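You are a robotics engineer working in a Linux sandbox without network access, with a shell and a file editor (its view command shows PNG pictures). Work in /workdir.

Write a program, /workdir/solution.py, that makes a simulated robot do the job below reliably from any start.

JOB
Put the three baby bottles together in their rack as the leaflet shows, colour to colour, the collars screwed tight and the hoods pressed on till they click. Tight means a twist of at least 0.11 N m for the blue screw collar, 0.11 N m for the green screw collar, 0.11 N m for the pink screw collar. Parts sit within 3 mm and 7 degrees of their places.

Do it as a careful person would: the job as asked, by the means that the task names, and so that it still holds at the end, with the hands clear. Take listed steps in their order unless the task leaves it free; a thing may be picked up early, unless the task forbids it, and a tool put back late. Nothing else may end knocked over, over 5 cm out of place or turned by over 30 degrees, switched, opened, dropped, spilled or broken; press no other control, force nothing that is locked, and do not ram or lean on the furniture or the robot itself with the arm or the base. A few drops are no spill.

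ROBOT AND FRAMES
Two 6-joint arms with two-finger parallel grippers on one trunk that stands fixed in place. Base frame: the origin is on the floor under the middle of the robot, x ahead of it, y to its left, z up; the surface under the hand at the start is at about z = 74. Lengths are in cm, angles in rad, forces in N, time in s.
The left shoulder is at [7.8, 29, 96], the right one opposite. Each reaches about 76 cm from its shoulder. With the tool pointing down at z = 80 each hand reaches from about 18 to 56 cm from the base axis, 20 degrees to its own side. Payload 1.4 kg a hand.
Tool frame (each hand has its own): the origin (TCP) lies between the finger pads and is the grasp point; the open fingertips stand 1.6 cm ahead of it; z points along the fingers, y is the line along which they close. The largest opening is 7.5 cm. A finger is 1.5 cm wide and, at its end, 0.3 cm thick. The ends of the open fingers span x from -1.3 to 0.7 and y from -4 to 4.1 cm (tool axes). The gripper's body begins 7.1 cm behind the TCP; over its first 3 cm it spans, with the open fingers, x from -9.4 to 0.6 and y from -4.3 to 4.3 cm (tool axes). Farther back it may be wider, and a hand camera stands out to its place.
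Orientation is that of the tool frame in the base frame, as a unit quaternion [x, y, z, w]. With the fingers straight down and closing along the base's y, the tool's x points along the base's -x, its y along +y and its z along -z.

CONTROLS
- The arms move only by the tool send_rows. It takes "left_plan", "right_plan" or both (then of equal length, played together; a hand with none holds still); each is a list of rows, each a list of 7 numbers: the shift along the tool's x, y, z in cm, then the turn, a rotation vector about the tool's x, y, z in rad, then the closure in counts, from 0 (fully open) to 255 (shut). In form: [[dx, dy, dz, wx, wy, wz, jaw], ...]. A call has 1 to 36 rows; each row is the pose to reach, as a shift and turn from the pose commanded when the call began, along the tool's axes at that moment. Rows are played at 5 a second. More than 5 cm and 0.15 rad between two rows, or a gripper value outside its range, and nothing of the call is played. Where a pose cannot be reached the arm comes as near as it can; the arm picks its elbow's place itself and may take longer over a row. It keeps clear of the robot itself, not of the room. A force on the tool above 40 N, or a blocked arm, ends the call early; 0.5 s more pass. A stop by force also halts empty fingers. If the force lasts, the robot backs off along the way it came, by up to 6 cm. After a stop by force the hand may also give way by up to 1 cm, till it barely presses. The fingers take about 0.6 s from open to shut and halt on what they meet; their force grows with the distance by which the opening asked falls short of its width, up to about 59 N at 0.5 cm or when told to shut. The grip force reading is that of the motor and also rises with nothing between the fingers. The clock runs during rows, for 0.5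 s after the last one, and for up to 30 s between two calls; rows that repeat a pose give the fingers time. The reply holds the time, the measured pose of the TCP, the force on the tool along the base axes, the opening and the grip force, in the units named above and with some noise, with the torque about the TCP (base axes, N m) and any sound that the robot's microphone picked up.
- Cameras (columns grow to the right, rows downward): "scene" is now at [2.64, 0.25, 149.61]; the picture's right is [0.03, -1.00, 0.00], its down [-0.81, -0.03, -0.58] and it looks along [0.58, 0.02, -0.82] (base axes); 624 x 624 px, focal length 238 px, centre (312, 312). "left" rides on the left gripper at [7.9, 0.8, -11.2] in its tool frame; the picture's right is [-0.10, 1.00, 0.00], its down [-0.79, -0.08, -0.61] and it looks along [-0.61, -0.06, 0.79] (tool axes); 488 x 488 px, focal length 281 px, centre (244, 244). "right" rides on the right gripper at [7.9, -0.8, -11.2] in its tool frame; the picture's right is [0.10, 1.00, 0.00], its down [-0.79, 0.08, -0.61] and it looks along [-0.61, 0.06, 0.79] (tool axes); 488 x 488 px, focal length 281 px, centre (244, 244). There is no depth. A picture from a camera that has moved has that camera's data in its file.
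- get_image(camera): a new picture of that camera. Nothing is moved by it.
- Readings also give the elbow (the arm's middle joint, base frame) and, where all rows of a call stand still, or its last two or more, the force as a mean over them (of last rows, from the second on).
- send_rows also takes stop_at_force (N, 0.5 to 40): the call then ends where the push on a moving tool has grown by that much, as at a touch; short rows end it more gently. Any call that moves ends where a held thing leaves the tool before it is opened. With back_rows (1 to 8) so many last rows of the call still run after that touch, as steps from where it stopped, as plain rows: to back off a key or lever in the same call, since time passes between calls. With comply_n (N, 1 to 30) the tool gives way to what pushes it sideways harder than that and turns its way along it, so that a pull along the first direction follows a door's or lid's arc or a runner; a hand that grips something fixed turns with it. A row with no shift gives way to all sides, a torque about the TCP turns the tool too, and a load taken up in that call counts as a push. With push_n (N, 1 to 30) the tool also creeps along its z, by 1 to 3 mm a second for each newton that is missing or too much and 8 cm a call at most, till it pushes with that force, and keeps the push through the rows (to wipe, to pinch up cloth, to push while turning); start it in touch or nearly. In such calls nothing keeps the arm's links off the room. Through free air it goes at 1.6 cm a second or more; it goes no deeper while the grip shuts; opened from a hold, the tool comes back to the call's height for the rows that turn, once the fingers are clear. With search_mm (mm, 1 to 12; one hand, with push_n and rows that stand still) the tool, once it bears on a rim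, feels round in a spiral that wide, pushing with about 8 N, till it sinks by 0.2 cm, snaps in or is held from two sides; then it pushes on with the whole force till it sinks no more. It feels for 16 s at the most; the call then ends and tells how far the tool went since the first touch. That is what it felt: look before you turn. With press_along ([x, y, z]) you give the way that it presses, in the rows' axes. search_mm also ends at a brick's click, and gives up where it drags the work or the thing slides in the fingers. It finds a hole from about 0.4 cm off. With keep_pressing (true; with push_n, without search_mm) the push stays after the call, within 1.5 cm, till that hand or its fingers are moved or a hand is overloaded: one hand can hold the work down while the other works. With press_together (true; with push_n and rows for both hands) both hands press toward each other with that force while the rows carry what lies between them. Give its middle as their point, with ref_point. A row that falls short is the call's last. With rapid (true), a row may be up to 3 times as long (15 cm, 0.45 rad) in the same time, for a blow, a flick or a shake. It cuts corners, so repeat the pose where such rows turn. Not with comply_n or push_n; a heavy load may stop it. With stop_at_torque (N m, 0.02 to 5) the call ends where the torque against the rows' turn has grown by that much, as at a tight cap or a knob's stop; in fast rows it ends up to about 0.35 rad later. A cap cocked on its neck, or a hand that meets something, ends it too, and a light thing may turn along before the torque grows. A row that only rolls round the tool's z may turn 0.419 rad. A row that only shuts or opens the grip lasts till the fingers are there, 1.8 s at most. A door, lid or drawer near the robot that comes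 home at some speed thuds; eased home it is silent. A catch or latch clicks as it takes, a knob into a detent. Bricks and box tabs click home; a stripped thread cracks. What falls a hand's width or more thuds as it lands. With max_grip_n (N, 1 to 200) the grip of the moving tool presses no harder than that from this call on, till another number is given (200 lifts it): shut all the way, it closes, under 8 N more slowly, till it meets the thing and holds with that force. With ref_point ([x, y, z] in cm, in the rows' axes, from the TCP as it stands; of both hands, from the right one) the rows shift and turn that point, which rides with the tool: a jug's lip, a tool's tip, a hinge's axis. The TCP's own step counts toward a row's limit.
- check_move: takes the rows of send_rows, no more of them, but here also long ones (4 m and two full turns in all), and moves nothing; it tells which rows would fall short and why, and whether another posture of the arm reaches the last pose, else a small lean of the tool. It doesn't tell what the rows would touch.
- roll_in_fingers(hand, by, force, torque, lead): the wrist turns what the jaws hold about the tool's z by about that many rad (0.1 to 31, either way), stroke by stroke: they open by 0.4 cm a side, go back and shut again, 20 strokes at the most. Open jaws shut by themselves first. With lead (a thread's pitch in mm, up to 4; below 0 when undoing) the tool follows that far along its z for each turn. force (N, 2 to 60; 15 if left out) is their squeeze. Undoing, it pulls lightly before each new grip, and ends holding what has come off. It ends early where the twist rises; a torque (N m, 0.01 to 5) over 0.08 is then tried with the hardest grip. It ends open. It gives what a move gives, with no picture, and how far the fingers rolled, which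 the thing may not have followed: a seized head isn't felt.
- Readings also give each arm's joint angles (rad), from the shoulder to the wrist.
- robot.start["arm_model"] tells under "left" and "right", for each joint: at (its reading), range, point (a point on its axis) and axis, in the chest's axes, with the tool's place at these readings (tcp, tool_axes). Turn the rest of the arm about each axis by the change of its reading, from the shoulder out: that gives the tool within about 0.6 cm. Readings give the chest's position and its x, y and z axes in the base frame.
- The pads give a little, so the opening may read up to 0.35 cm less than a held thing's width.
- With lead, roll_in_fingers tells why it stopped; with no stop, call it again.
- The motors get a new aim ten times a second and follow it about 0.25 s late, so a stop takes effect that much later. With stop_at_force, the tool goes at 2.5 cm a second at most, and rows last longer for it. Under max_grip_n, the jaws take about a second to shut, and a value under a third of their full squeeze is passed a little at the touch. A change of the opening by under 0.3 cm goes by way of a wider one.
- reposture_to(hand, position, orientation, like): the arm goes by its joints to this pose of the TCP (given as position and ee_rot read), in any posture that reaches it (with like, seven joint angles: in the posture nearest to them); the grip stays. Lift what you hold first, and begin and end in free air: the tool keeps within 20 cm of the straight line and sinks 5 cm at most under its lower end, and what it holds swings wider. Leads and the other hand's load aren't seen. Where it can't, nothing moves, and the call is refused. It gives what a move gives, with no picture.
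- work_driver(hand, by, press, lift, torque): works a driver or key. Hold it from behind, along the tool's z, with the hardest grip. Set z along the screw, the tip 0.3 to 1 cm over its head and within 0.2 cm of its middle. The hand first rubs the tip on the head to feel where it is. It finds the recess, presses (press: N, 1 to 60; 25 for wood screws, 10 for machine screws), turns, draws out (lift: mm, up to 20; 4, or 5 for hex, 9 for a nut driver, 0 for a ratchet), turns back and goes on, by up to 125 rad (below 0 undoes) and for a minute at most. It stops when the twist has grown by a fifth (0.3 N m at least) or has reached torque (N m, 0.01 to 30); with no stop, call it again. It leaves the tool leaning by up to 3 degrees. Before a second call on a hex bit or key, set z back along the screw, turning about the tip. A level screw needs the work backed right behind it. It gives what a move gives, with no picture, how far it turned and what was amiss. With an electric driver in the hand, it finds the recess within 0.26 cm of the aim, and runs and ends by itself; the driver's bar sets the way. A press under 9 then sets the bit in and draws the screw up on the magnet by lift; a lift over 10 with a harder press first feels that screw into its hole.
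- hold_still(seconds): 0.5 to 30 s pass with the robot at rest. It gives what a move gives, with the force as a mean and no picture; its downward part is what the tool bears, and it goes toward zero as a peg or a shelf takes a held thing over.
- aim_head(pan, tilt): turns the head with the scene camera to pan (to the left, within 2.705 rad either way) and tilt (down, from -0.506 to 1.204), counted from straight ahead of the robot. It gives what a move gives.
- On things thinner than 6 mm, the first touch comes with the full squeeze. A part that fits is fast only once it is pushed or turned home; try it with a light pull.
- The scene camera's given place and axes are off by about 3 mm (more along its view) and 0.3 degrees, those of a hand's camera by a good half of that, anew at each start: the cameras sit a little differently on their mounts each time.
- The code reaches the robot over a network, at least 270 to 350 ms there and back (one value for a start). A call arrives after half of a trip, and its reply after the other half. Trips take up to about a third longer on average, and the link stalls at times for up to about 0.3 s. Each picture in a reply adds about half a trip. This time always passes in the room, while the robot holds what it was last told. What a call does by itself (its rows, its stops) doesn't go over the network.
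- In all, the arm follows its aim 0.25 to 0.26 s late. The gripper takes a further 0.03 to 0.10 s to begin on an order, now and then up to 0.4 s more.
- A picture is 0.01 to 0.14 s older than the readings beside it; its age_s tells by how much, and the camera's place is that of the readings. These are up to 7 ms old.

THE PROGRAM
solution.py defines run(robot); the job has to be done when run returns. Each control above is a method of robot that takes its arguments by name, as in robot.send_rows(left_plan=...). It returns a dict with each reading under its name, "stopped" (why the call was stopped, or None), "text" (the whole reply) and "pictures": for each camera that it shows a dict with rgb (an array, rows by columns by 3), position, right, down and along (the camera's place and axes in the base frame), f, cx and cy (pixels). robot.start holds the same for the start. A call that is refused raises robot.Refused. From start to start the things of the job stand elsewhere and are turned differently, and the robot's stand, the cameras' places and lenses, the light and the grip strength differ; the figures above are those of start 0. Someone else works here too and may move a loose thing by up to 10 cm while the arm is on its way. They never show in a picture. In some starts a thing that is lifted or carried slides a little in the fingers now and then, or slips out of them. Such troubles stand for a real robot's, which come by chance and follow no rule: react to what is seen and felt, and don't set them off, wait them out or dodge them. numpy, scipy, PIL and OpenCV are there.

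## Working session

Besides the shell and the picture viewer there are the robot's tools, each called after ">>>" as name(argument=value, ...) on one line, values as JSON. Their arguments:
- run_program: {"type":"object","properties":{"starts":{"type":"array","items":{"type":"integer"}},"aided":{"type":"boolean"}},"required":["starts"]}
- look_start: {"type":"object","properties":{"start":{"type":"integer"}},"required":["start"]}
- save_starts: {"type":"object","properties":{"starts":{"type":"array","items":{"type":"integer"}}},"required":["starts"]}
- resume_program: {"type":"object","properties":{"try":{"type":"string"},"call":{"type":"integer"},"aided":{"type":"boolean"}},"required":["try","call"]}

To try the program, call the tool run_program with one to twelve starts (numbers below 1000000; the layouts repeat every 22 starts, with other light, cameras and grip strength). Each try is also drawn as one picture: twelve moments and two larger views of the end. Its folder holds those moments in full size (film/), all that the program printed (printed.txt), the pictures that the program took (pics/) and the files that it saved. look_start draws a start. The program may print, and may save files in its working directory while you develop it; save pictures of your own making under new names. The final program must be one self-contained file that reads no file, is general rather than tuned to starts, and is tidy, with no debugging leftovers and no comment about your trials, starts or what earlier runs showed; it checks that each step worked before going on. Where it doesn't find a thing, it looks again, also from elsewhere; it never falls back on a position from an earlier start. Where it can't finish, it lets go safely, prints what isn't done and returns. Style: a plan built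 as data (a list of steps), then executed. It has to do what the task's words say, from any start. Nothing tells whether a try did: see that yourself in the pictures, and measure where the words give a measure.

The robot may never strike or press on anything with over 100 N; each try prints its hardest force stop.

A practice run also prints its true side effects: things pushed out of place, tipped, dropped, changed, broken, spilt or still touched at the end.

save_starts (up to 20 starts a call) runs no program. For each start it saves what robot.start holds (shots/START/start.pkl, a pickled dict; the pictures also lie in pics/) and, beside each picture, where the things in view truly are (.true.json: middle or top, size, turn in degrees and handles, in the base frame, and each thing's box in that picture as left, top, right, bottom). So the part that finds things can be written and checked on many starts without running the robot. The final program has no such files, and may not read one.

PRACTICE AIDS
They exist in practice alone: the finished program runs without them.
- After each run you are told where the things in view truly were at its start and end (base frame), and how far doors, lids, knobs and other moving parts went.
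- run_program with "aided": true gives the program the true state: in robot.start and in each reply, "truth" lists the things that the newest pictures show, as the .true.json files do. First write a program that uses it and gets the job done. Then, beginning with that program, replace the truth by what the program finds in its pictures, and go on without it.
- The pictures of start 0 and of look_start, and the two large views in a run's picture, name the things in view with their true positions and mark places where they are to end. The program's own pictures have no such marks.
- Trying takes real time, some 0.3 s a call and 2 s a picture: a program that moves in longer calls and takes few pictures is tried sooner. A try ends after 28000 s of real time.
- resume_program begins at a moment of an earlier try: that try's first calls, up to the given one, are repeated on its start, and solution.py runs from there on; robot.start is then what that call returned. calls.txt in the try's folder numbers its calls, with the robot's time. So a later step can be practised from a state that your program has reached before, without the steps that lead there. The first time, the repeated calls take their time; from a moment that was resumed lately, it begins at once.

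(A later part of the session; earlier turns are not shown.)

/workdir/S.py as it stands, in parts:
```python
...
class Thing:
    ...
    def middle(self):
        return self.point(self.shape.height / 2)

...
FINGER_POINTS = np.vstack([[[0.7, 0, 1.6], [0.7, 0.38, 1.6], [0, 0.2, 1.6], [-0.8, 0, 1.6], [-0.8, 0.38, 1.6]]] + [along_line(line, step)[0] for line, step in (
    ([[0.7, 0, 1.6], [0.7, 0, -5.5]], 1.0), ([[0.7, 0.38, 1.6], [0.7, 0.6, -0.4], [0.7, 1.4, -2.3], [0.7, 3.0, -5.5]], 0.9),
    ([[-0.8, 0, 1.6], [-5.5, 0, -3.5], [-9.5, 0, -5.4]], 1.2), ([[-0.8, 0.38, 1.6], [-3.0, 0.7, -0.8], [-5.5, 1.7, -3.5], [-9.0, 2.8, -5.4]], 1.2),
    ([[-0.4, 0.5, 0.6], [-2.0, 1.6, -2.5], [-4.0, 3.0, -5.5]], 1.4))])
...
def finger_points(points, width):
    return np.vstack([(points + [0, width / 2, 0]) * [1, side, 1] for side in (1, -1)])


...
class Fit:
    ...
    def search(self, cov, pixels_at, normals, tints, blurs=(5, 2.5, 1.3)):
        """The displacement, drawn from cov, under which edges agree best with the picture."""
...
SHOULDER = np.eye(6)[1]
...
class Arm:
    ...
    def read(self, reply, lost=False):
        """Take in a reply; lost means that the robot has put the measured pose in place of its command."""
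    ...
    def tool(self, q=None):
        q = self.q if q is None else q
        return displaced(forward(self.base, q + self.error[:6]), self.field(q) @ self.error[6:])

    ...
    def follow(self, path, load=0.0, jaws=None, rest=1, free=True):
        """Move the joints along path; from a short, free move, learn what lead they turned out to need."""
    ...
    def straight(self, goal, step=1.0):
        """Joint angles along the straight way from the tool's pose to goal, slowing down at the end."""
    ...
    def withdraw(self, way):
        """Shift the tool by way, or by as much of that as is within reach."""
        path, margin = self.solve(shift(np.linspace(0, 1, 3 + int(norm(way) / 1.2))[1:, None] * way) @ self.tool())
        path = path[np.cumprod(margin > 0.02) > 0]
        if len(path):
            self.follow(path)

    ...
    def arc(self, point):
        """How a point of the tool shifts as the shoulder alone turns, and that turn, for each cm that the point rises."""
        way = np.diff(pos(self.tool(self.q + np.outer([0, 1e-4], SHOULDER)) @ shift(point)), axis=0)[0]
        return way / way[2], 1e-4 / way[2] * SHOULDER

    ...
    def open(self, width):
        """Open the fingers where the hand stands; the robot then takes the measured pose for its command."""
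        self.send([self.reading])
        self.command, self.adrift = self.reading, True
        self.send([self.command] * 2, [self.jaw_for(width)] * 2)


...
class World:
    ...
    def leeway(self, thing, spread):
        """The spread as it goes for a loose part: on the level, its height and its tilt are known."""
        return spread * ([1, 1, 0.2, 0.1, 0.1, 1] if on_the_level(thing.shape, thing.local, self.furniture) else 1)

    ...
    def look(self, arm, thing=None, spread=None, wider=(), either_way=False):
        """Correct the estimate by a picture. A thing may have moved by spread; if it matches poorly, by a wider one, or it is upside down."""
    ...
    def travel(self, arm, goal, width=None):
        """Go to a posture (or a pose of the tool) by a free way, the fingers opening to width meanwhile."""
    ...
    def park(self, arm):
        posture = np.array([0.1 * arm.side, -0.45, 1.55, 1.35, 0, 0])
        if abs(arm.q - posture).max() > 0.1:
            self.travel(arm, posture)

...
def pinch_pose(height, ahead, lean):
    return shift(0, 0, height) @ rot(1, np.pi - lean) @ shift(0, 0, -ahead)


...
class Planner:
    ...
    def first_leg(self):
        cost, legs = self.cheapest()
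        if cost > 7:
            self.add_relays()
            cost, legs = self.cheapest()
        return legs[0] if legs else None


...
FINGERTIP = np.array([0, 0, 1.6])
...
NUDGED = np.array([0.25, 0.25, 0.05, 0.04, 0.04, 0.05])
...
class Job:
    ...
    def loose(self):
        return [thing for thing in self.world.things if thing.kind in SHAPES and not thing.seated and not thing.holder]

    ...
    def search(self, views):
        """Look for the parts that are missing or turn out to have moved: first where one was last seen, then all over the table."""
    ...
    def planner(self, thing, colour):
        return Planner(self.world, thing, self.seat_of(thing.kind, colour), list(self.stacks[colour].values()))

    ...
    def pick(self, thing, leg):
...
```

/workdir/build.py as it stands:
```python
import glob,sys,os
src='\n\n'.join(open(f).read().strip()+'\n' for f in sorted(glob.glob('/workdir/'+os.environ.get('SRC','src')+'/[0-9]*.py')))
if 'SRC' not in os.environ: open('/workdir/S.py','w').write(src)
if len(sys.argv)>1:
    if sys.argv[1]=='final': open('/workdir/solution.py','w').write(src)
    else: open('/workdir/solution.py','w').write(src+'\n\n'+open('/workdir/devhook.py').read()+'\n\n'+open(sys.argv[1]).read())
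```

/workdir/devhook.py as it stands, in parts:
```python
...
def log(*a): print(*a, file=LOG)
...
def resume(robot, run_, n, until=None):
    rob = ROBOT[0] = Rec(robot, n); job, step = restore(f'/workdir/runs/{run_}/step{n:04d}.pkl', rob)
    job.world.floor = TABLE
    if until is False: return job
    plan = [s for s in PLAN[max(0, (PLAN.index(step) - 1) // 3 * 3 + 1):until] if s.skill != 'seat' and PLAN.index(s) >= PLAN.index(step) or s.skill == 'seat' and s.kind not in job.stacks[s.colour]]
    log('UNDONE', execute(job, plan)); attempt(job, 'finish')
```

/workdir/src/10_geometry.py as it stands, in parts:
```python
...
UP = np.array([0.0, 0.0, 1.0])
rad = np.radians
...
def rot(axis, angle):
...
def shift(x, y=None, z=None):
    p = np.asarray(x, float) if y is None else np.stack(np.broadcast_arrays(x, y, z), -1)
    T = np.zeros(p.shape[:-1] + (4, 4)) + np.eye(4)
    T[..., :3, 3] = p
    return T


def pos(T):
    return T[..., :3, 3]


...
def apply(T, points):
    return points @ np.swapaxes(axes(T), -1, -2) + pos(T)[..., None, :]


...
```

```bash
cd /workdir && grep -E "^(STEP|TROUBLE|PICK|SET_|INSPECTED|FOUND|END)" runs/043_start73/log.txt | sed -n 14,110p | cut -c1-170; cat tmp/seg.sh; cat tmp/sum.sh
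```

```text
PICK pink bottle [53.24 17.67 79.68] t3 left lean 42 w5.10 d0 final True fall 0.00 rest [ 51.96 -11.92  74.8 ] t0
SET_IN pink bottle [52.82 17.79 83.24] t0 left lean 44 w5.02 d0 final True fall 0.00 rest [ 51.94 -11.95  74.8 ] t0
STEP seat tube blue #122 t=235.4 cpu=46
PICK tube [34.69 22.52 75.73] t72 left lean 72 w4.02 d0 final True fall 1.10 rest [51.9   6.72 76.78] t0
SET_IN tube [35.03 22.51 79.88] t71 left lean 72 w3.86 d0 final True fall 1.30 rest [51.91  6.73 76.78] t0
STEP seat tube green #147 t=277.9 cpu=50
PICK tube [60.4  14.37 75.59] t83 left lean 114 w4.02 d0.6 final False fall 0.05 rest [36.35 36.91 75.23] t79
SET_DOWN tube [59.78 14.14 79.36] t85 left lean 113 w3.92 d0.6 final False fall 0.05 rest [36.33 36.91 75.23] t79
PICK tube [40.7  36.91 76.12] t79 left lean 72 w4.02 d0 final True fall 1.10 rest [51.94 -2.56 76.78] t0
SET_IN tube [40.27 36.64 79.69] t78 left lean 72 w3.85 d0 final True fall 1.20 rest [51.94 -2.56 76.78] t0
STEP seat tube pink #190 t=354.0 cpu=59
PICK tube [37.95  3.14 75.32] t78 left lean 72 w4.02 d0 final True fall 1.00 rest [ 52.  -11.9  76.8] t0
SET_IN tube [37.93  3.24 79.3 ] t78 left lean 72 w3.86 d0 final True fall 1.10 rest [ 52.  -11.9  76.8] t0
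STEP seat insert blue #214 t=397.5 cpu=62
PICK insert [44.69 15.97 75.66] t2 left lean 24 w2.22 d0 final True fall 0.00 rest [51.9   6.7  84.85] t0
SET_IN insert [44.75 16.04 79.74] t2 left lean 24 w2.27 d0 final True fall 0.00 rest [51.9   6.7  84.85] t0
STEP seat insert green #239 t=435.1 cpu=66
PICK insert [32.19 -1.48 74.85] t0 right lean 24 w2.22 d0 final True fall 0.00 rest [51.97 -2.51 84.87] t0
SET_IN insert [32.44 -1.44 78.94] t1 right lean 23 w2.27 d0 final True fall 0.00 rest [51.97 -2.51 84.88] t0
STEP seat insert pink #266 t=478.7 cpu=69
INSPECTED insert [63.31 44.33 74.85] t180 ERR [ 1.01 -0.27 -0.05] t180/180
PICK insert [63.31 44.33 74.85] t180 left lean 156 w1.80 d1.5 final False fall 0.05 rest [39.9  19.32 75.82] t85
SET_DOWN insert [63.57 44.25 78.76] t178 left lean 154 w1.76 d1.5 final False fall 0.05 rest [39.78 18.9  75.82] t85
PICK insert [40.63 18.9  75.9 ] t85 left lean 84 w2.22 d0 final True fall 0.00 rest [ 52.12 -11.86  84.9 ] t0
PICK insert [40.35 18.89 75.65] t0 right lean 36 w2.22 d0 final True fall 0.15 rest [ 52.13 -11.86  84.9 ] t0
PICK insert [40.46 19.13 75.89] t85 left lean 84 w2.22 d0 final True fall 0.00 rest [ 52.13 -11.86  84.9 ] t0
PICK insert [40.7  18.94 75.65] t0 right lean 36 w2.22 d0 final True fall 0.15 rest [ 52.13 -11.86  84.9 ] t0
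PICK insert [40.59 19.15 75.89] t85 left lean 84 w2.22 d0 final True fall 0.00 rest [ 52.13 -11.86  84.9 ] t0
PICK insert [40.71 18.91 75.65] t0 right lean 36 w2.22 d0 final True fall 0.15 rest [ 52.12 -11.86  84.9 ] t0
PICK insert [40.62 19.18 75.9 ] t85 left lean 84 w2.22 d0 final True fall 0.00 rest [ 52.13 -11.86  84.9 ] t0
PICK insert [40.7  19.03 75.65] t0 right lean 36 w2.22 d0 final True fall 0.15 rest [ 52.13 -11.86  84.9 ] t0
PICK insert [40.53 19.11 75.9 ] t85 left lean 84 w2.22 d0 final True fall 0.00 rest [ 52.13 -11.86  84.9 ] t0
PICK insert [40.7  18.94 75.65] t0 right lean 36 w2.22 d0 final True fall 0.15 rest [ 52.13 -11.85  84.9 ] t0
PICK insert [40.54 19.19 75.9 ] t85 left lean 84 w2.22 d0 final True fall 0.00 rest [ 52.13 -11.86  84.9 ] t0
PICK insert [40.7  18.94 75.65] t0 right lean 36 w2.22 d0 final True fall 0.15 rest [ 52.13 -11.86  84.9 ] t0
TROUBLE seat insert pink the insert does not get to its seat
STEP free_hands #325 t=655.8 cpu=86
STEP seat insert pink #326 t=659.6 cpu=87
INSPECTED insert [40.64 18.93 75.89] t85 ERR [ 1.14 -0.27 -0.01] t85/73
PICK insert [40.64 18.93 75.89] t85 right lean -30 w2.22 d0 final True fall 0.15 rest [ 52.13 -11.85  84.9 ] t0
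TROUBLE seat insert pink the insert was missed by the fingers
STEP free_hands #345 t=699.7 cpu=89
STEP seat insert pink #346 t=702.0 cpu=89
FOUND blue collar[ 46 -46]t15 green collar[ 79 -46]t0 pink collar[ 35 -20]t11 blue hood[ 55 -25]t0 green hood[ 39 -31]t0 pink hood[ 31 -40]t4 teat[39 -6]t0 teat[ 37 -13]t
INSPECTED insert [42.5  18.35 75.65] t180 ERR [ 0.8  -0.25 -0.05] t180/180
PICK insert [42.5  18.35 75.65] t180 left lean 156 w1.80 d1.5 final False fall 0.05 rest [41.42 19.34 75.82] t85
SET_DOWN insert [42.6  18.43 79.7 ] t180 left lean 156 w2.26 d1.5 final False fall 0.05 rest [41.42 19.34 75.82] t85
PICK insert [42.15 18.91 75.9 ] t85 left lean 84 w2.22 d0 final True fall 0.00 rest [ 52.12 -11.85  84.9 ] t0
PICK insert [41.1  19.34 75.65] t0 right lean 36 w2.22 d0 final True fall 0.15 rest [ 52.13 -11.85  84.9 ] t0
PICK insert [41.14 19.38 75.89] t85 left lean 84 w2.22 d0 final True fall 0.00 rest [ 52.13 -11.85  84.9 ] t0
PICK insert [41.21 19.35 75.65] t0 right lean 36 w2.22 d0 final True fall 0.15 rest [ 52.13 -11.85  84.9 ] t0
PICK insert [41.17 19.44 75.89] t85 left lean 84 w2.22 d0 final True fall 0.00 rest [ 52.13 -11.85  84.9 ] t0
PICK insert [41.19 19.33 75.65] t0 right lean 36 w2.22 d0 final True fall 0.15 rest [ 52.13 -11.85  84.9 ] t0
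PICK insert [41.26 19.51 75.87] t85 left lean 84 w2.22 d0 final True fall 0.00 rest [ 52.13 -11.85  84.9 ] t0
PICK insert [41.28 19.38 75.65] t0 right lean 36 w2.22 d0 final True fall 0.15 rest [ 52.13 -11.85  84.9 ] t0
PICK insert [41.22 19.47 75.87] t85 left lean 84 w2.22 d0 final True fall 0.00 rest [ 52.13 -11.85  84.9 ] t0
PICK insert [41.23 19.36 75.65] t0 right lean 36 w2.22 d0 final True fall 0.15 rest [ 52.13 -11.85  84.9 ] t0
PICK insert [41.26 19.55 75.84] t85 left lean 84 w2.22 d0 final True fall 0.00 rest [ 52.13 -11.84  84.9 ] t0
PICK insert [41.22 19.38 75.65] t0 right lean 36 w2.22 d0 final True fall 0.15 rest [ 52.13 -11.84  84.9 ] t0
TROUBLE seat insert pink the insert does not get to its seat
STEP free_hands #410 t=891.1 cpu=109
STEP seat insert pink #411 t=894.6 cpu=109
INSPECTED insert [41.4  19.14 75.87] t85 ERR [ 1.2  -0.36 -0.03] t85/73
PICK insert [41.4  19.14 75.87] t85 left lean -30 w2.22 d0 final False fall 0.05 rest [40.64  9.94 74.  ] t0
SET_DOWN insert [41.37 19.25 79.75] t85 left lean -30 w2.27 d0 final False fall 0.05 rest [40.64  9.94 74.  ] t0
PICK insert [40.64  9.94 74.85] t0 right lean 18 w2.22 d0 final True fall 0.00 rest [ 52.13 -11.84  84.9 ] t0
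PICK insert [40.59  9.99 74.85] t180 left lean 156 w1.80 d1.5 final False fall 0.05 rest [38.34 18.95 75.82] t85
SET_DOWN insert [40.53  9.92 78.95] t179 left lean 154 w2.25 d1.5 final False fall 0.05 rest [38.34 18.95 75.82] t85
PICK insert [39.19 18.95 75.9 ] t85 left lean 84 w2.22 d0 final True fall 0.00 rest [ 52.13 -11.85  84.9 ] t0
PICK insert [39.34 18.88 75.65] t0 right lean 30 w2.22 d0 final True fall 0.15 rest [ 52.13 -11.85  84.9 ] t0
PICK insert [39.54 18.63 75.9 ] t85 right lean -42 w2.22 d0 final True fall 0.15 rest [ 52.13 -11.84  84.9 ] t0
PICK insert [39.8  18.89 75.89] t85 right lean -42 w2.22 d0 final True fall 0.15 rest [ 52.13 -11.84  84.9 ] t0
SET_IN insert [39.89 18.88 79.63] t85 right lean -42 w2.27 d0 final True fall 0.30 rest [ 52.13 -11.84  84.9 ] t0
STEP seat teat blue #487 t=1051.1 cpu=129
PICK teat [ 37.41 -13.    76.37] t0 left lean 24 w3.14 d0 final True fall 0.00 rest [51.92  6.76 84.78] t0
SET_IN teat [ 37.31 -12.9   80.07] t0 left lean 24 w3.10 d0 final True fall 0.00 rest [51.92  6.77 84.78] t0
STEP seat teat green #516 t=1102.8 cpu=133
PICK teat [ 69.34 -57.69  76.35] t0 right lean 54 w3.14 d0 final True fall 0.00 rest [52.   -2.54 84.78] t0
SET_IN teat [ 69.29 -57.43  80.15] t0 right lean 53 w3.09 d0 final True fall 0.00 rest [52.   -2.54 84.78] t0
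STEP seat teat pink #542 t=1148.9 cpu=136
PICK teat [38.83 -5.82 76.37] t0 right lean 18 w3.14 d0 final True fall 0.00 rest [ 52.11 -11.84  84.81] t0
SET_IN teat [38.96 -5.93 80.53] t0 right lean 18 w3.10 d0 final True fall 0.00 rest [ 52.11 -11.84  84.81] t0
TROUBLE seat teat pink the teat does not go into its seat
STEP free_hands #657 t=1317.7 cpu=145
SET_DOWN teat [ 52.22 -11.79  93.55] t2 right lean 19 w3.10 d0 final False fall 0.05 rest [39.02 -8.04 74.  ] t0
STEP seat teat pink #666 t=1335.9 cpu=148
PICK teat [39.02 -8.04 76.35] t0 right lean 18 w3.14 d0 final True fall 0.00 rest [ 52.11 -11.84  84.81] t0
SET_IN teat [39.2  -8.16 80.45] t0 right lean 18 w3.09 d0 final True fall 0.00 rest [ 52.11 -11.84  84.81] t0
TROUBLE seat teat pink the teat does not go into its seat
STEP free_hands #778 t=1502.7 cpu=158
SET_DOWN teat [ 52.17 -11.81  94.37] t3 right lean 18 w3.08 d0 final False fall 0.05 rest [39.02 -8.04 74.  ] t0
STEP seat teat pink #787 t=1520.9 cpu=160
PICK teat [39.02 -8.04 76.35] t0 right lean 18 w3.14 d0 final True fall 0.00 rest [ 52.11 -11.83  84.82] t0
SET_IN teat [39.08 -8.07 80.43] t1 right lean 18 w3.12 d0 final True fall 0.00 rest [ 52.11 -11.84  84.82] t0
STEP seat collar blue #822 t=1574.6 cpu=164
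PICK blue collar [ 45.79 -46.4   75.93] t15 right lean 42 w5.06 d0 final True fall 0.00 rest [51.99  6.68 84.03] t0
SET_IN blue collar [ 45.77 -46.49  79.98] t15 right lean 41 w5.15 d0 final True fall 0.00 rest [51.99  6.68 84.03] t0
#!/bin/bash
# seg.sh run from to : compact log between call numbers
awk -v a=$2 -v b=$3 '{ if (match($0,/#[0-9]+/)) n=substr($0,RSTART+1,RLENGTH-1)+0; if (n>=a && n<=b) print }' runs/$1/log.txt | sed -E 's/ F \[[^]]*\] T \[[^]]*\]//; s/ dw \[[^]]*\]//; s/ t=[0-9.]+//; s/  +/ /g; s/\[ /[/g; s/ \]/]/g' | cut -c1-${4:-200}
#!/bin/bash
for d in /workdir/runs/$1*; do echo "== $(basename $d) $(grep ^END $d/log.txt)"; grep -E "^(TROUBLE|CRASH)|!!|FLIP.*TAKEN" $d/log.txt | grep -v "heard: snap" | sed -E 's/  +/ /g' | cut -c1-150 | head -${2:-14}; done
```

```bash
cd /workdir && bash tmp/seg.sh 043_start65 260 310 190 | head -90; sed -n 1,204p src/20_shapes.py | grep -n -A14 "^SHAPES\|^FINGER_POINTS\|^HAND_SPHERES" | head -90
```

```text
 #260 LOOK q=0.85 n=1018 l dp [-0.02 0.06 -0.] insert:[-0.05 0.04 -0.12]/0d s0.94n35 ERR [0.01 -0.4 -0.16] t0/0
 sits True insert [-0.06 0.04 -0.12] t0.2
STEP seat insert green #260 cpu=57
PICK insert [33.41 27.77 75.65] t0 left lean 30 w2.22 d0 final True fall 0.15 rest [46.07 -7.74 84.89] t0
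 #262 l 11r at [31.84 27.75 80.01] miss [-0.35 -0.22 -0.07] dq [-12 -3 0 16 -7 -8] w 4.05
 #263 LOOK q=0.86 n=565 l dp [0.04 -0.13 -0.11] insert:[-0.07 -0.05 -0.]/0d s0.92n59 ERR [-0.16 -0.08 -0.05] t0/0
 #264 l 4r at [32.5 27.8 78.69] miss [-0.01 -0.06 0.07] dq [-1 -4 1 2 2 0] w 4.05
 #265 LOOK q=0.84 n=526 l dp [-0.1 -0.06 -0.06] insert:[0.05 0.01 0.]/0d s0.92n63 ERR [-0.12 -0.07 -0.05] t0/0
 #266 l 5r at [32.78 27.96 77.39] miss [-0.08 0.14 -0.07] dq [6 2 0 2 1 -1] w 4.05
 #267 l 2r at [32.87 27.69 77.43] miss [-0. -0.12 0.] dq [-5 0 -1 1 0 0] w 4.05
 #268 closed 2.04 34.1
 #269 !! stopped in row 4 (left hand): the held thing left the tool; the commanded pose is now the measured one stopped in row 4 (left hand): the held thing left the tool; the commanded pose
TROUBLE seat insert green the left arm was stopped: stopped in row 4 (left hand): the held thing left the tool; the commanded pose is now the measured one
attempt:2145 < seat:1811 < pick:1906 < withdraw:1067 < follow:2224 < follow:1033 < send:1002
STEP free_hands #269 cpu=58
 #270 closed 0.0 44.9
 second guess insert 0.23 -> 0.66 TAKEN
 #271 LOOK q=0.84 n=430 l dp [-0.01 0.07 0.] insert:[1.37 -0.26 0.57]/2d s0.66n65 ERR [-0.79 0.04 0.41] t1/0
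 #274 l 6r at [33.7 27.98 83.66] miss [-0.23 0.01 -0.55] dq [0 10 18 -25 0 0] w 1.06
STEP seat insert green #274 cpu=58
 #276 l 10r at [27.87 32.04 115.65] miss [0.05 -0. 0.63] dq [4 -3 -18 -1 6 4] w 1.06
 #277 l 7r at [29.31 28.57 95.03] miss [0.04 0.17 0.1] dq [10 3 -7 6 5 4] w 7.5
 #278 LOOK q=0.84 n=477 l dp [-0.15 0.03 0.01] 
 #279 l 7r at [25.93 24.35 89.49] miss [0.12 0.02 0.2] dq [8 -3 -6 2 8 10] w 7.5
 #280 LOOK q=0.83 n=278 l dp [0.05 0.14 -0.] 
 #281 !! left hand out of reach, approached as far as the arm can: row 4 (row 4: the arm would meet the robot's body; short by 1.1 cm and 0.105 rad)
 #282 LOOK q=0.82 n=438 l dp [-0.09 -0.07 -0.07] 
FOUND blue collar[66 -45]t0 green collar[61 -57]t0 pink collar[30 -7]t0 blue hood[31 -26]t1 green hood[52 -36]t0 pink hood[31 -56]t0 insert[37 -2]t0 teat[56 -16]t0 teat[44 -65]t0 teat[41 -34
PICK insert [34.03 27.66 75.65] t0 left lean 30 w2.22 d0 final True fall 0.15 rest [46.06 -7.74 84.89] t0
 #284 l 6r at [32.65 28.08 79.82] miss [-0.21 0.05 -0.25] dq [-1 9 -1 4 -4 -1] w 4.03
 #285 LOOK q=0.86 n=581 l dp [0.07 -0.09 0.] insert:[-0.04 0.03 -0.]/0d s0.91n58 ERR [-0.21 -0.11 -0.05] t0/0
 #286 l 4r at [33.3 28.02 78.66] miss [0.1 0.08 0.04] dq [3 2 -5 4 -1 -2] w 4.03
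 #287 LOOK q=0.87 n=551 l dp [-0.11 -0.01 -0.08] insert:[0.01 0.01 0.]/1d s0.95n63 ERR [-0.2 -0.1 -0.05] t0/0
 #288 l 5r at [33.28 27.88 77.39] miss [-0.22 0.02 -0.07] dq [1 -2 7 -3 0 0] w 4.03
 #289 l 2r at [33.44 27.9 77.45] miss [-0.05 0.02 -0.01] dq [0 -1 0 2 -1 1] w 4.03
 #290 closed 0.0 22.6
 #293 l 4r at [33.19 27.99 80.26] miss [0.36 -0.1 0.19] dq [0 3 -11 2 6 1] w 3.35
TROUBLE seat insert green the insert was missed by the fingers
attempt:2145 < seat:1811 < pick:1903 < forget:1723
STEP free_hands #293 cpu=60
 #294 l 6r at [33.24 27.99 85.22] miss [0.05 0. -0.04] dq [0 0 3 -8 0 -1] w 3.35
STEP seat insert pink #294 cpu=60
 #296 l 9r at [27.63 31.78 115.66] miss [-0.09 -0.19 0.66] dq [-9 -6 -19 4 -1 -2] w 3.35
 #297 l 7r at [29.87 28.4 95.12] miss [0.01 0.13 0.2] dq [7 0 -8 9 2 4] w 7.4
 #298 LOOK q=0.83 n=478 l dp [-0.09 0.05 0.02] 
 #299 l 7r at [26.38 24.3 89.47] miss [-0.01 0.09 0.19] dq [8 -6 -4 6 7 13] w 7.4
 #300 LOOK q=0.85 n=284 l dp [0.1 0.09 0.01] 
 #301 l 10r at [27.13 32.45 89.26] miss [-0.04 -0.1 -0.03] dq [-9 -1 1 -2 -8 -17] w 7.4
 #302 LOOK q=0.81 n=422 l dp [-0.2 -0.17 0.03] 
FOUND blue collar[66 -45]t0 green collar[61 -57]t0 pink collar[30 -7]t0 blue hood[31 -26]t1 green hood[52 -36]t0 pink hood[31 -56]t0 insert[37 -2]t0 teat[56 -16]t0 teat[44 -65]t0 teat[41 -34
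PICK insert [36.56 -1.66 74.86] t0 right lean 6 w2.22 d0 final True fall 0.00 rest [46.04 -16.66 84.84] t0
 #303 l 8r at [27.24 31.84 115.48] miss [-0.35 -0.1 0.4] dq [-7 -16 -4 3 -5 -1] w 7.4
 #305 r 15r at [36.4 -1.98 78.83] miss [-0.1 -0.09 -0.42] dq [-1 12 -3 2 -2 0] w 4.06
 #306 LOOK q=0.77 n=721 r dp [0.13 -0.14 0.1] insert:[-0. 0.01 -0.]/0d s0.89n54 ERR [-0.14 -0.25 -0.04] t0/0
 #307 r 4r at [36.66 -1.83 77.96] miss [0.15 -0.01 -0.04] dq [-3 3 -3 -1 1 2] w 4.06
 #308 LOOK q=0.76 n=709 r dp [-0.04 -0.02 -0.04] insert:[0.02 0.01 -0.]/0d s0.93n55 ERR [-0.12 -0.24 -0.04] t0/0
 #309 r 5r at [36.55 -1.77 76.83] miss [-0. -0.02 0.03] dq [-1 -1 0 1 -1 1] w 4.06
 #310 closed 2.15 34.0
125:SHAPES = {
126-    "bottle": Lathe([(0, 0), (2.2, 0), (2.56, 0.42), (2.54, 7.55), (2.05, 8.35), (2.05, 9.8), (1.77, 9.8), (1.77, 8.25), (2.28, 7.2), (2.28, 0.3),
127-                     (0, 0.3)], band=(3.1, 5.7), ball=(4.4, 2.5)),
128-    "tube": Lathe([(0, 0), (0.4, 0), (0.4, 5.32), (1.64, 6.75), (1.64, 7.76), (2.02, 7.76), (2.02, 7.96), (1.22, 7.96), (1.22, 8.92),
129-                   (0.97, 8.92), (0.97, 7.95), (0, 7.95)], ball=(7.3, 1.8)),
130-    "insert": Lathe([(0, 0), (0.88, 0), (0.88, 0.85), (1.1, 0.85), (1.1, 1.7), (0, 1.7)], ball=(0.9, 1.15)),
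131-    "teat": Lathe([(0, 0), (2.03, 0), (2.03, 0.3), (1.57, 0.3), (1.57, 2.23), (1.1, 2.88), (0.57, 3.5), (0.57, 4.3), (0.45, 4.62), (0, 4.7)],
132-                  ball=(1.2, 2.0)),
133-    "collar": Lathe([(2.19, 0), (2.51, 0), (2.55, 1.88), (2.12, 1.88), (2.12, 2.55), (1.6, 2.55), (1.6, 1.68), (2.19, 1.68)], ball=(1.2, 2.55)),
134-    "hood": Lathe([(0, 0), (2.49, 0), (2.45, 1.35), (2.43, 3.0), (2.19, 4.17), (1.59, 4.78), (0, 4.8)], ball=(2.2, 2.8)),
135-}
136-RING = Lathe([(2.65, 0.8), (3.08, 0.8), (3.08, 2.8), (2.82, 2.8), (2.65, 2.5)])
137-POST = Lathe([(0, 0.8), (1.0, 0.8), (1.0, 4.8), (0.55, 4.8), (0.55, 2.0), (0, 2.0)])
138-PLATE, BOARD, LEAFLET = Slab(9.5, 28, 0.8), Slab(30, 24.5, 0.8), Slab(30, 42, 0.5)
139-
--
192:FINGER_POINTS = np.vstack([[[0.7, 0, 1.6], [0.7, 0.38, 1.6], [0, 0.2, 1.6], [-0.8, 0, 1.6], [-0.8, 0.38, 1.6]]] + [along_line(line, step)[0] for line, step in (
193-    ([[0.7, 0, 1.6], [0.7, 0, -5.5]], 1.0), ([[0.7, 0.38, 1.6], [0.7, 0.6, -0.4], [0.7, 1.4, -2.3], [0.7, 3.0, -5.5]], 0.9),
194-    ([[-0.8, 0, 1.6], [-5.5, 0, -3.5], [-9.5, 0, -5.4]], 1.2), ([[-0.8, 0.38, 1.6], [-3.0, 0.7, -0.8], [-5.5, 1.7, -3.5], [-9.0, 2.8, -5.4]], 1.2),
195-    ([[-0.4, 0.5, 0.6], [-2.0, 1.6, -2.5], [-4.0, 3.0, -5.5]], 1.4))])
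196:HAND_SPHERES = np.vstack([
197-    np.c_[grid(np.linspace(-9, 0, 5), np.linspace(-3.6, 3.6, 5), [-6.4]), np.full(25, 1.1)],
198-    np.c_[grid([-8, -4.4, -0.8], [-2.8, 2.8], [-7.8]), np.full(6, 2.0)],
199-    [[-4.4, 0, z, 3.6] for z in (-10.5, -13.5, -16.5, -19)],
200-    [[x, 0, -12.2, 1.4] for x in (0, 2, 4, 6)]])
201-
202-
203-def finger_points(points, width):
204-    return np.vstack([(points + [0, width / 2, 0]) * [1, side, 1] for side in (1, -1)])
```

```bash
cd /workdir && cat > tmp/x3.py <<'EOF'
def run(robot):
    job = resume(robot, '043_start65', 260, False)
    world = job.world
    thing = [t for t in job.loose() if t.kind == 'insert' and t.middle()[1] > 20][0]
    FOCUS[0] = thing
    leg = job.planner(thing, 'green').first_leg(); arm = leg.arm
    class Stop(Exception): pass
    def close(force): raise Stop
    arm.close = close
    try: job.pick(thing, leg)
    except Stop: pass
    del arm.close
    def tips(): return apply(arm.tool(), finger_points(FINGER_POINTS[:5], arm.width))
    log('tips', tips(), 'insert', thing.middle())
    world.look(arm, thing, world.leeway(thing, 0.2 * NUDGED))
    log('tips', tips(), 'insert', thing.middle())
    for k in range(12):
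        before = arm.q[1]; turn = arm.arc(FINGERTIP)[1][1]
        arm.follow(arm.q + np.outer([0.6, 1], SHOULDER) * (-0.2 * turn), rest=1, free=False)
        log('   low', tips()[:, 2].min().round(2), 'moved', round((before - arm.q[1]) / turn, 2))
    world.look(arm, thing, world.leeway(thing, 0.2 * NUDGED))
    log('tips', tips(), 'insert', thing.middle())
    arm.withdraw(3 * UP)
EOF
python3 build.py tmp/x3.py
```

```text
(no output)
```

>>> resume_program(try="043_start65", call=260, aided=true)

```text
start 65: the program crashed; ended at 469 s after 3 calls; force stops 0; side effects: none; picture: runs/044_start65/film.png
truly, at the start (base frame, cm): blue baby bottle middle [63.3, 48.7, 78.9], turned 4.0 degrees; vent tube middle [52.8, 20.0, 76.1], turned -124.0 degrees; vent insert middle [59.5, 22.2, 74.9], turned -42.0 degrees; bottle teat middle [43.8, -63.8, 76.3], turned 165.0 degrees; green baby bottle middle [33.8, 15.8, 79.7], turned -120.0 degrees; vent tube middle [45.0, 35.8, 75.7], turned -67.0 degrees; vent insert middle [33.5, 27.8, 75.7], turned -105.0 degrees; bottle teat middle [41.5, -33.4, 77.1], turned 49.0 degrees; pink baby bottle middle [36.5, 47.2, 78.9], turned 130.0 degrees; vent tube middle [42.6, 19.5, 76.1], turned 78.0 degrees; vent insert middle [36.7, -1.4, 74.9], turned -98.0 degrees; bottle teat middle [56.2, -15.8, 76.3], turned -60.0 degrees; blue screw collar middle [65.7, -44.8, 75.3], turned 108.0 degrees; blue teat hood middle [31.5, -25.5, 77.2], turned 112.0 degrees; green screw collar middle [61.0, -56.2, 75.3], turned 159.0 degrees; green teat hood middle [52.3, -35.0, 77.2], turned 138.0 degrees
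truly, at the end (base frame, cm): blue baby bottle middle [46.3, 2.0, 79.7], turned -76.0 degrees; vent tube middle [46.1, -16.3, 81.3], turned 115.0 degrees; vent insert middle [46.3, 2.0, 85.8], turned -72.0 degrees; bottle teat middle [43.8, -63.8, 76.3], turned 165.0 degrees; green baby bottle middle [46.3, -7.3, 79.7], turned -148.0 degrees; vent tube middle [46.4, 2.0, 81.3], turned 122.0 degrees; vent insert middle [33.5, 27.8, 75.7], turned -105.0 degrees; bottle teat middle [41.5, -33.4, 77.1], turned 49.0 degrees; pink baby bottle middle [46.1, -16.3, 79.7], turned 30.0 degrees; vent tube middle [46.3, -7.3, 81.3], turned 66.0 degrees; vent insert middle [36.7, -1.4, 74.9], turned -98.0 degrees; bottle teat middle [56.2, -15.8, 76.3], turned -60.0 degrees; blue screw collar middle [65.7, -44.8, 75.3], turned 108.0 degrees; blue teat hood middle [31.5, -25.5, 77.2], turned 112.0 degrees; green screw collar middle [61.0, -56.2, 75.3], turned 159.0 degrees; green teat hood middle [52.3, -35.0, 77.2], turned 138.0 degrees
Traceback (most recent call last):
  File "solution.py", line 2314, in run
    try: job.pick(thing, leg)
         ~~~~~~~~^^^^^^^^^^^^
  File "solution.py", line 2258, in g
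    r = f(*a, **k)
  File "solution.py", line 1891, in pick
    if not self.confirm(arm, thing):
           ~~~~~~~~~~~~^^^^^^^^^^^^
  File "solution.py", line 1756, in confirm
    fit = world.look(arm, thing, world.leeway(thing, NUDGED), either_way=True)
  File "solution.py", line 1243, in look
    fit = self.align(self.view(arm), thing)
                     ~~~~~~~~~^^^^^
  File "solution.py", line 2234, in view
    snapshot((s, arm, dict(p, rgb=cv2.imencode('.png', p['rgb'])[1]), rob.truth), f'snap/{rob.n:04d}.pkl')
    ~~~~~~~~^^^^^^^^^^^^^^^^^^^^^^^^^^^^^^^^^^^^^^^^^^^^^^^^^^^^^^^^^^^^^^^^^^^^^^^^^^^^^^^^^^^^^^^^^^^^^^
  File "solution.py", line 2208, in snapshot
    with open(name, 'wb') as f: P(f).dump(obj)
                                ~~~~~~~~~^^^^^
AttributeError: Can't get local object 'run.<locals>.close'
```

```bash
cd /workdir && ls runs | tail -2; cat runs/044*/log.txt | sed -E 's/ dw \[[^]]*\]//; s/ t=[0-9.]+//; s/  +/ /g; s/\[ /[/g; s/ \]/]/g' | cut -c1-190 | head -90
```

```text
043_start73
044_start65
PICK insert [33.41 27.77 75.65] t0 left lean 30 w2.22 d0 final True fall 0.15 rest [46.07 -7.74 84.89] t0
 #262 l 11r at [31.87 27.83 80.05] miss [-0.33 -0.14 -0.03] dq [-7 -5 1 15 -3 -6] F [-0.5 -2.3 3.8] T [0.07 0.11 0.07] w 4.07
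```

```bash
cd /workdir && python3 - <<'EOF'
s=open('tmp/x3.py').read()
s=s.replace("    def close(force): raise Stop\n    arm.close = close\n","    def close(a, force): raise Stop\n    keep = Arm.close; Arm.close = close\n").replace("    del arm.close\n","    Arm.close = keep\n")
open('tmp/x3.py','w').write(s)
EOF
python3 build.py tmp/x3.py
```

```text
(no output)
```

>>> resume_program(try="043_start65", call=260, aided=true)

```text
start 65: the program ran to its end; ended at 498 s after 23 calls; force stops 0; side effects: none; picture: runs/045_start65/film.png
truly, at the start (base frame, cm): blue baby bottle middle [63.3, 48.7, 78.9], turned 4.0 degrees; vent tube middle [52.8, 20.0, 76.1], turned -124.0 degrees; vent insert middle [59.5, 22.2, 74.9], turned -42.0 degrees; bottle teat middle [43.8, -63.8, 76.3], turned 165.0 degrees; green baby bottle middle [33.8, 15.8, 79.7], turned -120.0 degrees; vent tube middle [45.0, 35.8, 75.7], turned -67.0 degrees; vent insert middle [33.5, 27.8, 75.7], turned -105.0 degrees; bottle teat middle [41.5, -33.4, 77.1], turned 49.0 degrees; pink baby bottle middle [36.5, 47.2, 78.9], turned 130.0 degrees; vent tube middle [42.6, 19.5, 76.1], turned 78.0 degrees; vent insert middle [36.7, -1.4, 74.9], turned -98.0 degrees; bottle teat middle [56.2, -15.8, 76.3], turned -60.0 degrees; blue screw collar middle [65.7, -44.8, 75.3], turned 108.0 degrees; blue teat hood middle [31.5, -25.5, 77.2], turned 112.0 degrees; green screw collar middle [61.0, -56.2, 75.3], turned 159.0 degrees; green teat hood middle [52.3, -35.0, 77.2], turned 138.0 degrees
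truly, at the end (base frame, cm): blue baby bottle middle [46.3, 2.0, 79.7], turned -76.0 degrees; vent tube middle [46.1, -16.3, 81.3], turned 115.0 degrees; vent insert middle [46.3, 2.0, 85.8], turned -72.0 degrees; bottle teat middle [43.8, -63.8, 76.3], turned 165.0 degrees; green baby bottle middle [46.3, -7.3, 79.7], turned -148.0 degrees; vent tube middle [46.4, 2.0, 81.3], turned 122.0 degrees; vent insert middle [33.5, 27.8, 75.7], turned -105.0 degrees; bottle teat middle [41.5, -33.4, 77.1], turned 49.0 degrees; pink baby bottle middle [46.1, -16.3, 79.7], turned 30.0 degrees; vent tube middle [46.3, -7.3, 81.3], turned 66.0 degrees; vent insert middle [36.7, -1.4, 74.9], turned -98.0 degrees; bottle teat middle [56.2, -15.8, 76.3], turned -60.0 degrees; blue screw collar middle [65.7, -44.8, 75.3], turned 108.0 degrees; blue teat hood middle [31.5, -25.5, 77.2], turned 112.0 degrees; green screw collar middle [61.0, -56.2, 75.3], turned 159.0 degrees; green teat hood middle [52.3, -35.0, 77.2], turned 138.0 degrees
```

```bash
cd /workdir && ls runs | tail -2; cat runs/045*/log.txt | sed -E 's/ dw \[[^]]*\]//; s/ t=[0-9.]+//; s/  +/ /g; s/\[ /[/g; s/ \]/]/g' | cut -c1-190 | head -90
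```

```text
044_start65
045_start65
PICK insert [33.41 27.77 75.65] t0 left lean 30 w2.22 d0 final True fall 0.15 rest [46.07 -7.74 84.89] t0
 #262 l 11r at [31.89 27.78 80.06] miss [-0.31 -0.19 -0.02] dq [-10 -3 -3 20 -5 -6] F [-0.5 -2. 3.8] T [0.06 0.11 0.07] w 4.07
 #263 LOOK q=0.87 n=570 l dp [0.03 -0.14 -0.12] insert:[-0.07 -0.04 -0.]/0d s0.98n59 ERR [-0.16 -0.07 -0.05] t0/0
 #264 l 4r at [32.46 27.8 78.68] miss [-0.05 -0.06 0.06] dq [-2 -3 -3 10 1 3] F [-0.8 -2. 4.1] T [-0.1 0.11 0.] w 4.07
 #265 LOOK q=0.86 n=535 l dp [-0.12 -0.03 -0.08] insert:[0.01 0.01 -0.]/0d s0.92n65 ERR [-0.15 -0.06 -0.05] t0/0
 #266 l 5r at [32.92 28.02 77.54] miss [0.1 0.2 0.08] dq [3 -2 -2 2 -7 0] F [0.6 -0.4 3.4] T [0. 0.11 -0.1] w 4.07
 #267 l 2r at [32.7 27.91 77.44] miss [-0.1 0.07 -0.06] dq [0 2 0 4 -4 -1] F [-0.8 0.2 -0.9] T [0.07 -0.1 0.06] w 4.07
 #268 l 2r at [32.89 27.82 77.51] miss [0.07 -0.01 0.03] dq [0 0 0 -3 1 0] F [-1.7 -0.3 -0.1] T [0.09 0.11 0.03] w 4.07
tips [[33.41 29.79 75.77]
 [33.48 30.16 75.77]
 [34.04 29.89 76.12]
 [34.69 29.58 76.53]
 [34.76 29.96 76.53]
 [32.76 25.77 75.79]
 [32.69 25.4 75.79]
 [33.32 25.48 76.14]
 [34.03 25.57 76.54]
 [33.97 25.19 76.54]] insert [33.35 27.74 75.65]
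 #269 LOOK q=0.83 n=505 l dp [0. 0.01 0.05] insert:[-0. -0.01 -0.]/0d s0.88n65 ERR [-0.15 -0.07 -0.05] t0/0
tips [[33.42 29.81 75.83]
 [33.49 30.18 75.83]
 [34.05 29.91 76.18]
 [34.7 29.6 76.59]
 [34.76 29.97 76.59]
 [32.77 25.79 75.84]
 [32.7 25.41 75.84]
 [33.33 25.49 76.19]
 [34.05 25.58 76.59]
 [33.98 25.21 76.59]] insert [33.35 27.73 75.65]
 #270 l 2r at [32.69 27.82 77.25] miss [-0.06 -0.02 -0.13] dq [0 6 0 -2 1 0] F [-2.5 -0.8 3.2] T [-0.01 0.06 0.03] w 4.07
 low 75.5 moved 0.36
 #271 l 2r at [32.5 27.84 76.99] miss [-0.04 0.01 -0.06] dq [0 2 0 0 -1 0] F [-4.4 0.3 3.2] T [0.02 -0.02 -0.02] w 4.07
 low 75.24 moved 0.26
 #272 l 2r at [32.41 27.84 76.87] miss [0.06 -0.01 0.07] dq [0 -3 0 0 0 0] F [-4.1 -0.4 2.] T [-0.01 -0.03 0.] w 4.07
 low 75.11 moved 0.14
 #273 l 2r at [32.32 27.84 76.76] miss [0.07 -0. 0.08] dq [0 -3 0 0 0 0] F [-1.9 -0.4 2.2] T [-0.03 0.02 -0.02] w 4.07
 low 75.0 moved 0.11
 #274 l 2r at [32.14 27.85 76.52] miss [-0.03 -0. -0.04] dq [0 2 0 0 0 0] F [-2.7 0.5 2.9] T [-0.01 0. 0.01] w 4.07
 low 74.76 moved 0.24
 #275 l 2r at [32. 27.89 76.36] miss [0.02 0.04 0.03] dq [0 -1 0 0 -2 0] F [-2.8 -0.2 2.6] T [0.03 -0.02 0.] w 4.07
 low 74.6 moved 0.17
 #276 l 2r at [31.97 27.88 76.3] miss [0.13 -0.02 0.13] dq [0 -5 -1 1 1 0] F [-4. -0.2 4.3] T [0.06 -0.04 0.04] w 4.06
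 low 74.54 moved 0.08
 #277 l 2r at [31.98 27.88 76.3] miss [0.17 -0.01 0.2] dq [0 -8 0 0 0 0] F [-2.9 -0.2 4.6] T [0.01 -0.03 0.02] w 4.02
 low 74.54 moved -0.0
 #278 l 2r at [31.98 27.86 76.28] miss [0.16 -0.02 0.17] dq [0 -7 -1 0 2 2] F [-5.2 -0.4 5.8] T [0.09 0. 0.07] w 4.02
 low 74.52 moved 0.04
 #279 l 2r at [31.98 27.86 76.28] miss [0.16 -0.01 0.19] dq [0 -8 0 0 0 0] F [-5.6 -0.4 8.9] T [0.12 0.06 0.03] w 4.02
 low 74.52 moved 0.0
 #280 l 2r at [31.99 27.89 76.28] miss [0.17 0.02 0.2] dq [0 -8 0 0 -2 -2] F [-5.4 -0.7 6.6] T [0.15 -0.06 0.02] w 4.02
 low 74.52 moved 0.0
 #281 l 2r at [32. 27.89 76.29] miss [0.17 -0.01 0.2] dq [0 -8 0 0 0 0] F [-3.8 0.5 6.7] T [0.11 -0.05 0.01] w 4.02
 low 74.53 moved -0.0
 #282 LOOK q=0.87 n=434 l dp [-0.04 0.02 -0.01] insert:[0.01 0.01 -0.]/0d s0.89n65 ERR [-0.15 -0.06 -0.05] t0/0
tips [[32.4 29.86 74.53]
 [32.46 30.24 74.52]
 [33.05 29.96 74.84]
 [33.72 29.65 75.21]
 [33.78 30.03 75.21]
 [31.75 25.89 74.56]
 [31.69 25.52 74.56]
 [32.34 25.6 74.88]
 [33.07 25.68 75.24]
 [33.01 25.31 75.25]] insert [33.35 27.74 75.65]
 #283 l 4r at [32.23 27.9 79.43] miss [0.26 -0.01 0.15] dq [0 -1 -6 0 0 0] F [-0.2 -1.2 -5.5] T [-0.02 -0.06 0.02] w 4.02
```

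```bash
cd /workdir && python3 - <<'EOF'
import glob,re
rows=[]
for f in sorted(glob.glob('runs/04[0-3]_*/log.txt')):
    cur=None
    for l in open(f):
        if l.startswith('PICK'): cur=l if l.startswith('PICK insert') else None
        m=re.search(r'closed ([\d.]+)',l)
        if m and cur:
            g=re.search(r't(\d+) (\w+) lean (-?\d+) w([\d.]+) d([\d.]+) final (\w+) fall ([\d.]+)',cur)
            rows.append((int(g[3]),g[2][0],g[1],g[5],g[7],float(m[1]),f[5:16])); cur=None
import itertools
for k,gr in itertools.groupby(sorted(rows),key=lambda r:(r[0],r[3])):
    gr=list(gr); print(k, ' '.join(f'{r[5]:.2f}{r[1]}' for r in sorted(gr,key=lambda r:r[5])), 'falls', sorted({r[4] for r in gr}))
EOF
```

```text
(-54, '0') 0.00l 0.01l falls ['0.30']
(-42, '0') 2.17r falls ['0.15']
(-36, '0') 2.17r falls ['0.15']
(-30, '0') 0.00r 2.17l falls ['0.05', '0.15']
(0, '0') 2.17r falls ['0.00']
(6, '0') 2.15l 2.15r 2.16l 2.16r 2.17l 2.17l falls ['0.00']
(12, '0') 2.15l 2.15r 2.15r 2.16r 2.17l 2.19l falls ['0.00']
(18, '0') 2.14l 2.14l 2.14l 2.14l 2.15l 2.15r 2.16l 2.16l 2.16r 2.16r 2.16r 2.17l 2.17l 2.17r 2.18l 2.18l falls ['0.00']
(24, '0') 2.12l 2.13l 2.13r 2.14l 2.15l 2.15l 2.16l 2.16r 2.16r 2.16r 2.17l 2.17l 2.17l 2.17l 2.17r 2.17r 2.17r 2.18r 2.18r 2.20r falls ['0.00']
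(30, '0') 0.00l 2.04l 2.15l 2.15l 2.16l 2.16r 2.17l 2.19r falls ['0.15']
(36, '0') 2.15l 2.15l 2.16l 2.17l 2.17r falls ['0.15']
(42, '0') 2.14l 2.14l 2.19l falls ['0.15']
(54, '0') 2.16l falls ['0.15']
(63, '0') 1.70r falls ['0.15']
(84, '0') 2.17l falls ['0.00']
(156, '1.5') 1.66l 1.68l 2.15l 2.15l 2.15r 2.16l falls ['0.05']
```

```bash
cd /workdir && cat > tmp/x3.py <<'EOF'
def run(robot):
    job = resume(robot, '043_start65', 260, False)
    world = job.world
    for arm in world.arms:
        thing = [t for t in job.loose() if t.kind == 'insert' and (t.middle()[1] > 20) == (arm.side > 0)][0]
        FOCUS[0] = thing
        world.park(arm.partner)
        floor = thing.local[2, 3]
        out = thing.middle() - arm.base
        for lean in (6, 18, 30, 42):
            def goal(h): return shift(pos(thing.local) + h * UP) @ rot(2, np.arctan2(out[1], out[0])) @ pinch_pose(1.75, 1.05, rad(lean))
            def tips(): return apply(arm.tool(), finger_points(FINGER_POINTS[:5], arm.width))
            try:
                world.travel(arm, goal(3), 4.0)
                world.look(arm, thing, world.leeway(thing, NUDGED))
                arm.follow(arm.straight(goal(1.2)))
                world.look(arm, thing, world.leeway(thing, 0.2 * NUDGED))
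                arm.follow(arm.straight(goal(-0.3)))
                lows = []
                for k in range(12):
                    before = arm.q[1]; turn = arm.arc(FINGERTIP)[1][1]
                    arm.follow(arm.q + np.outer([0.6, 1], SHOULDER) * (-0.25 * turn), rest=0, free=False)
                    lows.append(tips()[:, 2].min() - floor)
                    if len(lows) > 2 and lows[-3] - lows[-1] < 0.08: break
                log('TOUCH', arm.name, lean, np.array(lows), 'mount', arm.mount.__dict__)
                arm.withdraw(3 * UP)
            except Trouble as e: log('TOUCH', arm.name, lean, e)
EOF
python3 build.py tmp/x3.py
```

```text
(no output)
```

>>> resume_program(try="043_start65", call=260, aided=true)

```text
start 65: the program ran to its end; ended at 591 s after 87 calls; force stops 0; side effects: none; picture: runs/046_start65/film.png
truly, at the start (base frame, cm): blue baby bottle middle [63.3, 48.7, 78.9], turned 4.0 degrees; vent tube middle [52.8, 20.0, 76.1], turned -124.0 degrees; vent insert middle [59.5, 22.2, 74.9], turned -42.0 degrees; bottle teat middle [43.8, -63.8, 76.3], turned 165.0 degrees; green baby bottle middle [33.8, 15.8, 79.7], turned -120.0 degrees; vent tube middle [45.0, 35.8, 75.7], turned -67.0 degrees; vent insert middle [33.5, 27.8, 75.7], turned -105.0 degrees; bottle teat middle [41.5, -33.4, 77.1], turned 49.0 degrees; pink baby bottle middle [36.5, 47.2, 78.9], turned 130.0 degrees; vent tube middle [42.6, 19.5, 76.1], turned 78.0 degrees; vent insert middle [36.7, -1.4, 74.9], turned -98.0 degrees; bottle teat middle [56.2, -15.8, 76.3], turned -60.0 degrees; blue screw collar middle [65.7, -44.8, 75.3], turned 108.0 degrees; blue teat hood middle [31.5, -25.5, 77.2], turned 112.0 degrees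; green screw collar middle [61.0, -56.2, 75.3], turned 159.0 degrees; green teat hood middle [52.3, -35.0, 77.2], turned 138.0 degrees
truly, at the end (base frame, cm): blue baby bottle middle [46.8, 2.6, 80.1], turned -77.0 degrees; vent tube middle [46.1, -16.2, 81.3], turned 115.0 degrees; vent insert middle [47.8, 3.6, 86.0], turned -73.0 degrees; green baby bottle middle [46.3, -7.2, 79.7], turned -148.0 degrees; vent tube middle [47.1, 2.9, 81.6], turned 120.0 degrees; vent insert middle [33.5, 27.8, 75.7], turned -105.0 degrees; pink baby bottle middle [46.1, -16.3, 79.7], turned 30.0 degrees; vent tube middle [46.3, -7.3, 81.3], turned 66.0 degrees; vent insert middle [36.7, -1.4, 74.9], turned -98.0 degrees; bottle teat middle [56.2, -15.8, 76.3], turned -60.0 degrees; blue screw collar middle [65.7, -44.8, 75.3], turned 108.0 degrees; blue teat hood middle [31.5, -25.5, 77.2], turned 112.0 degrees; green screw collar middle [61.0, -56.2, 75.3], turned 159.0 degrees; green teat hood middle [52.3, -35.0, 77.2], turned 138.0 degrees; pink screw collar middle [30.4, -7.1, 75.3], turned 156.0 degrees; bottle rack middle [46.3, -7.2, 75.4], turned -90.0 degrees
```

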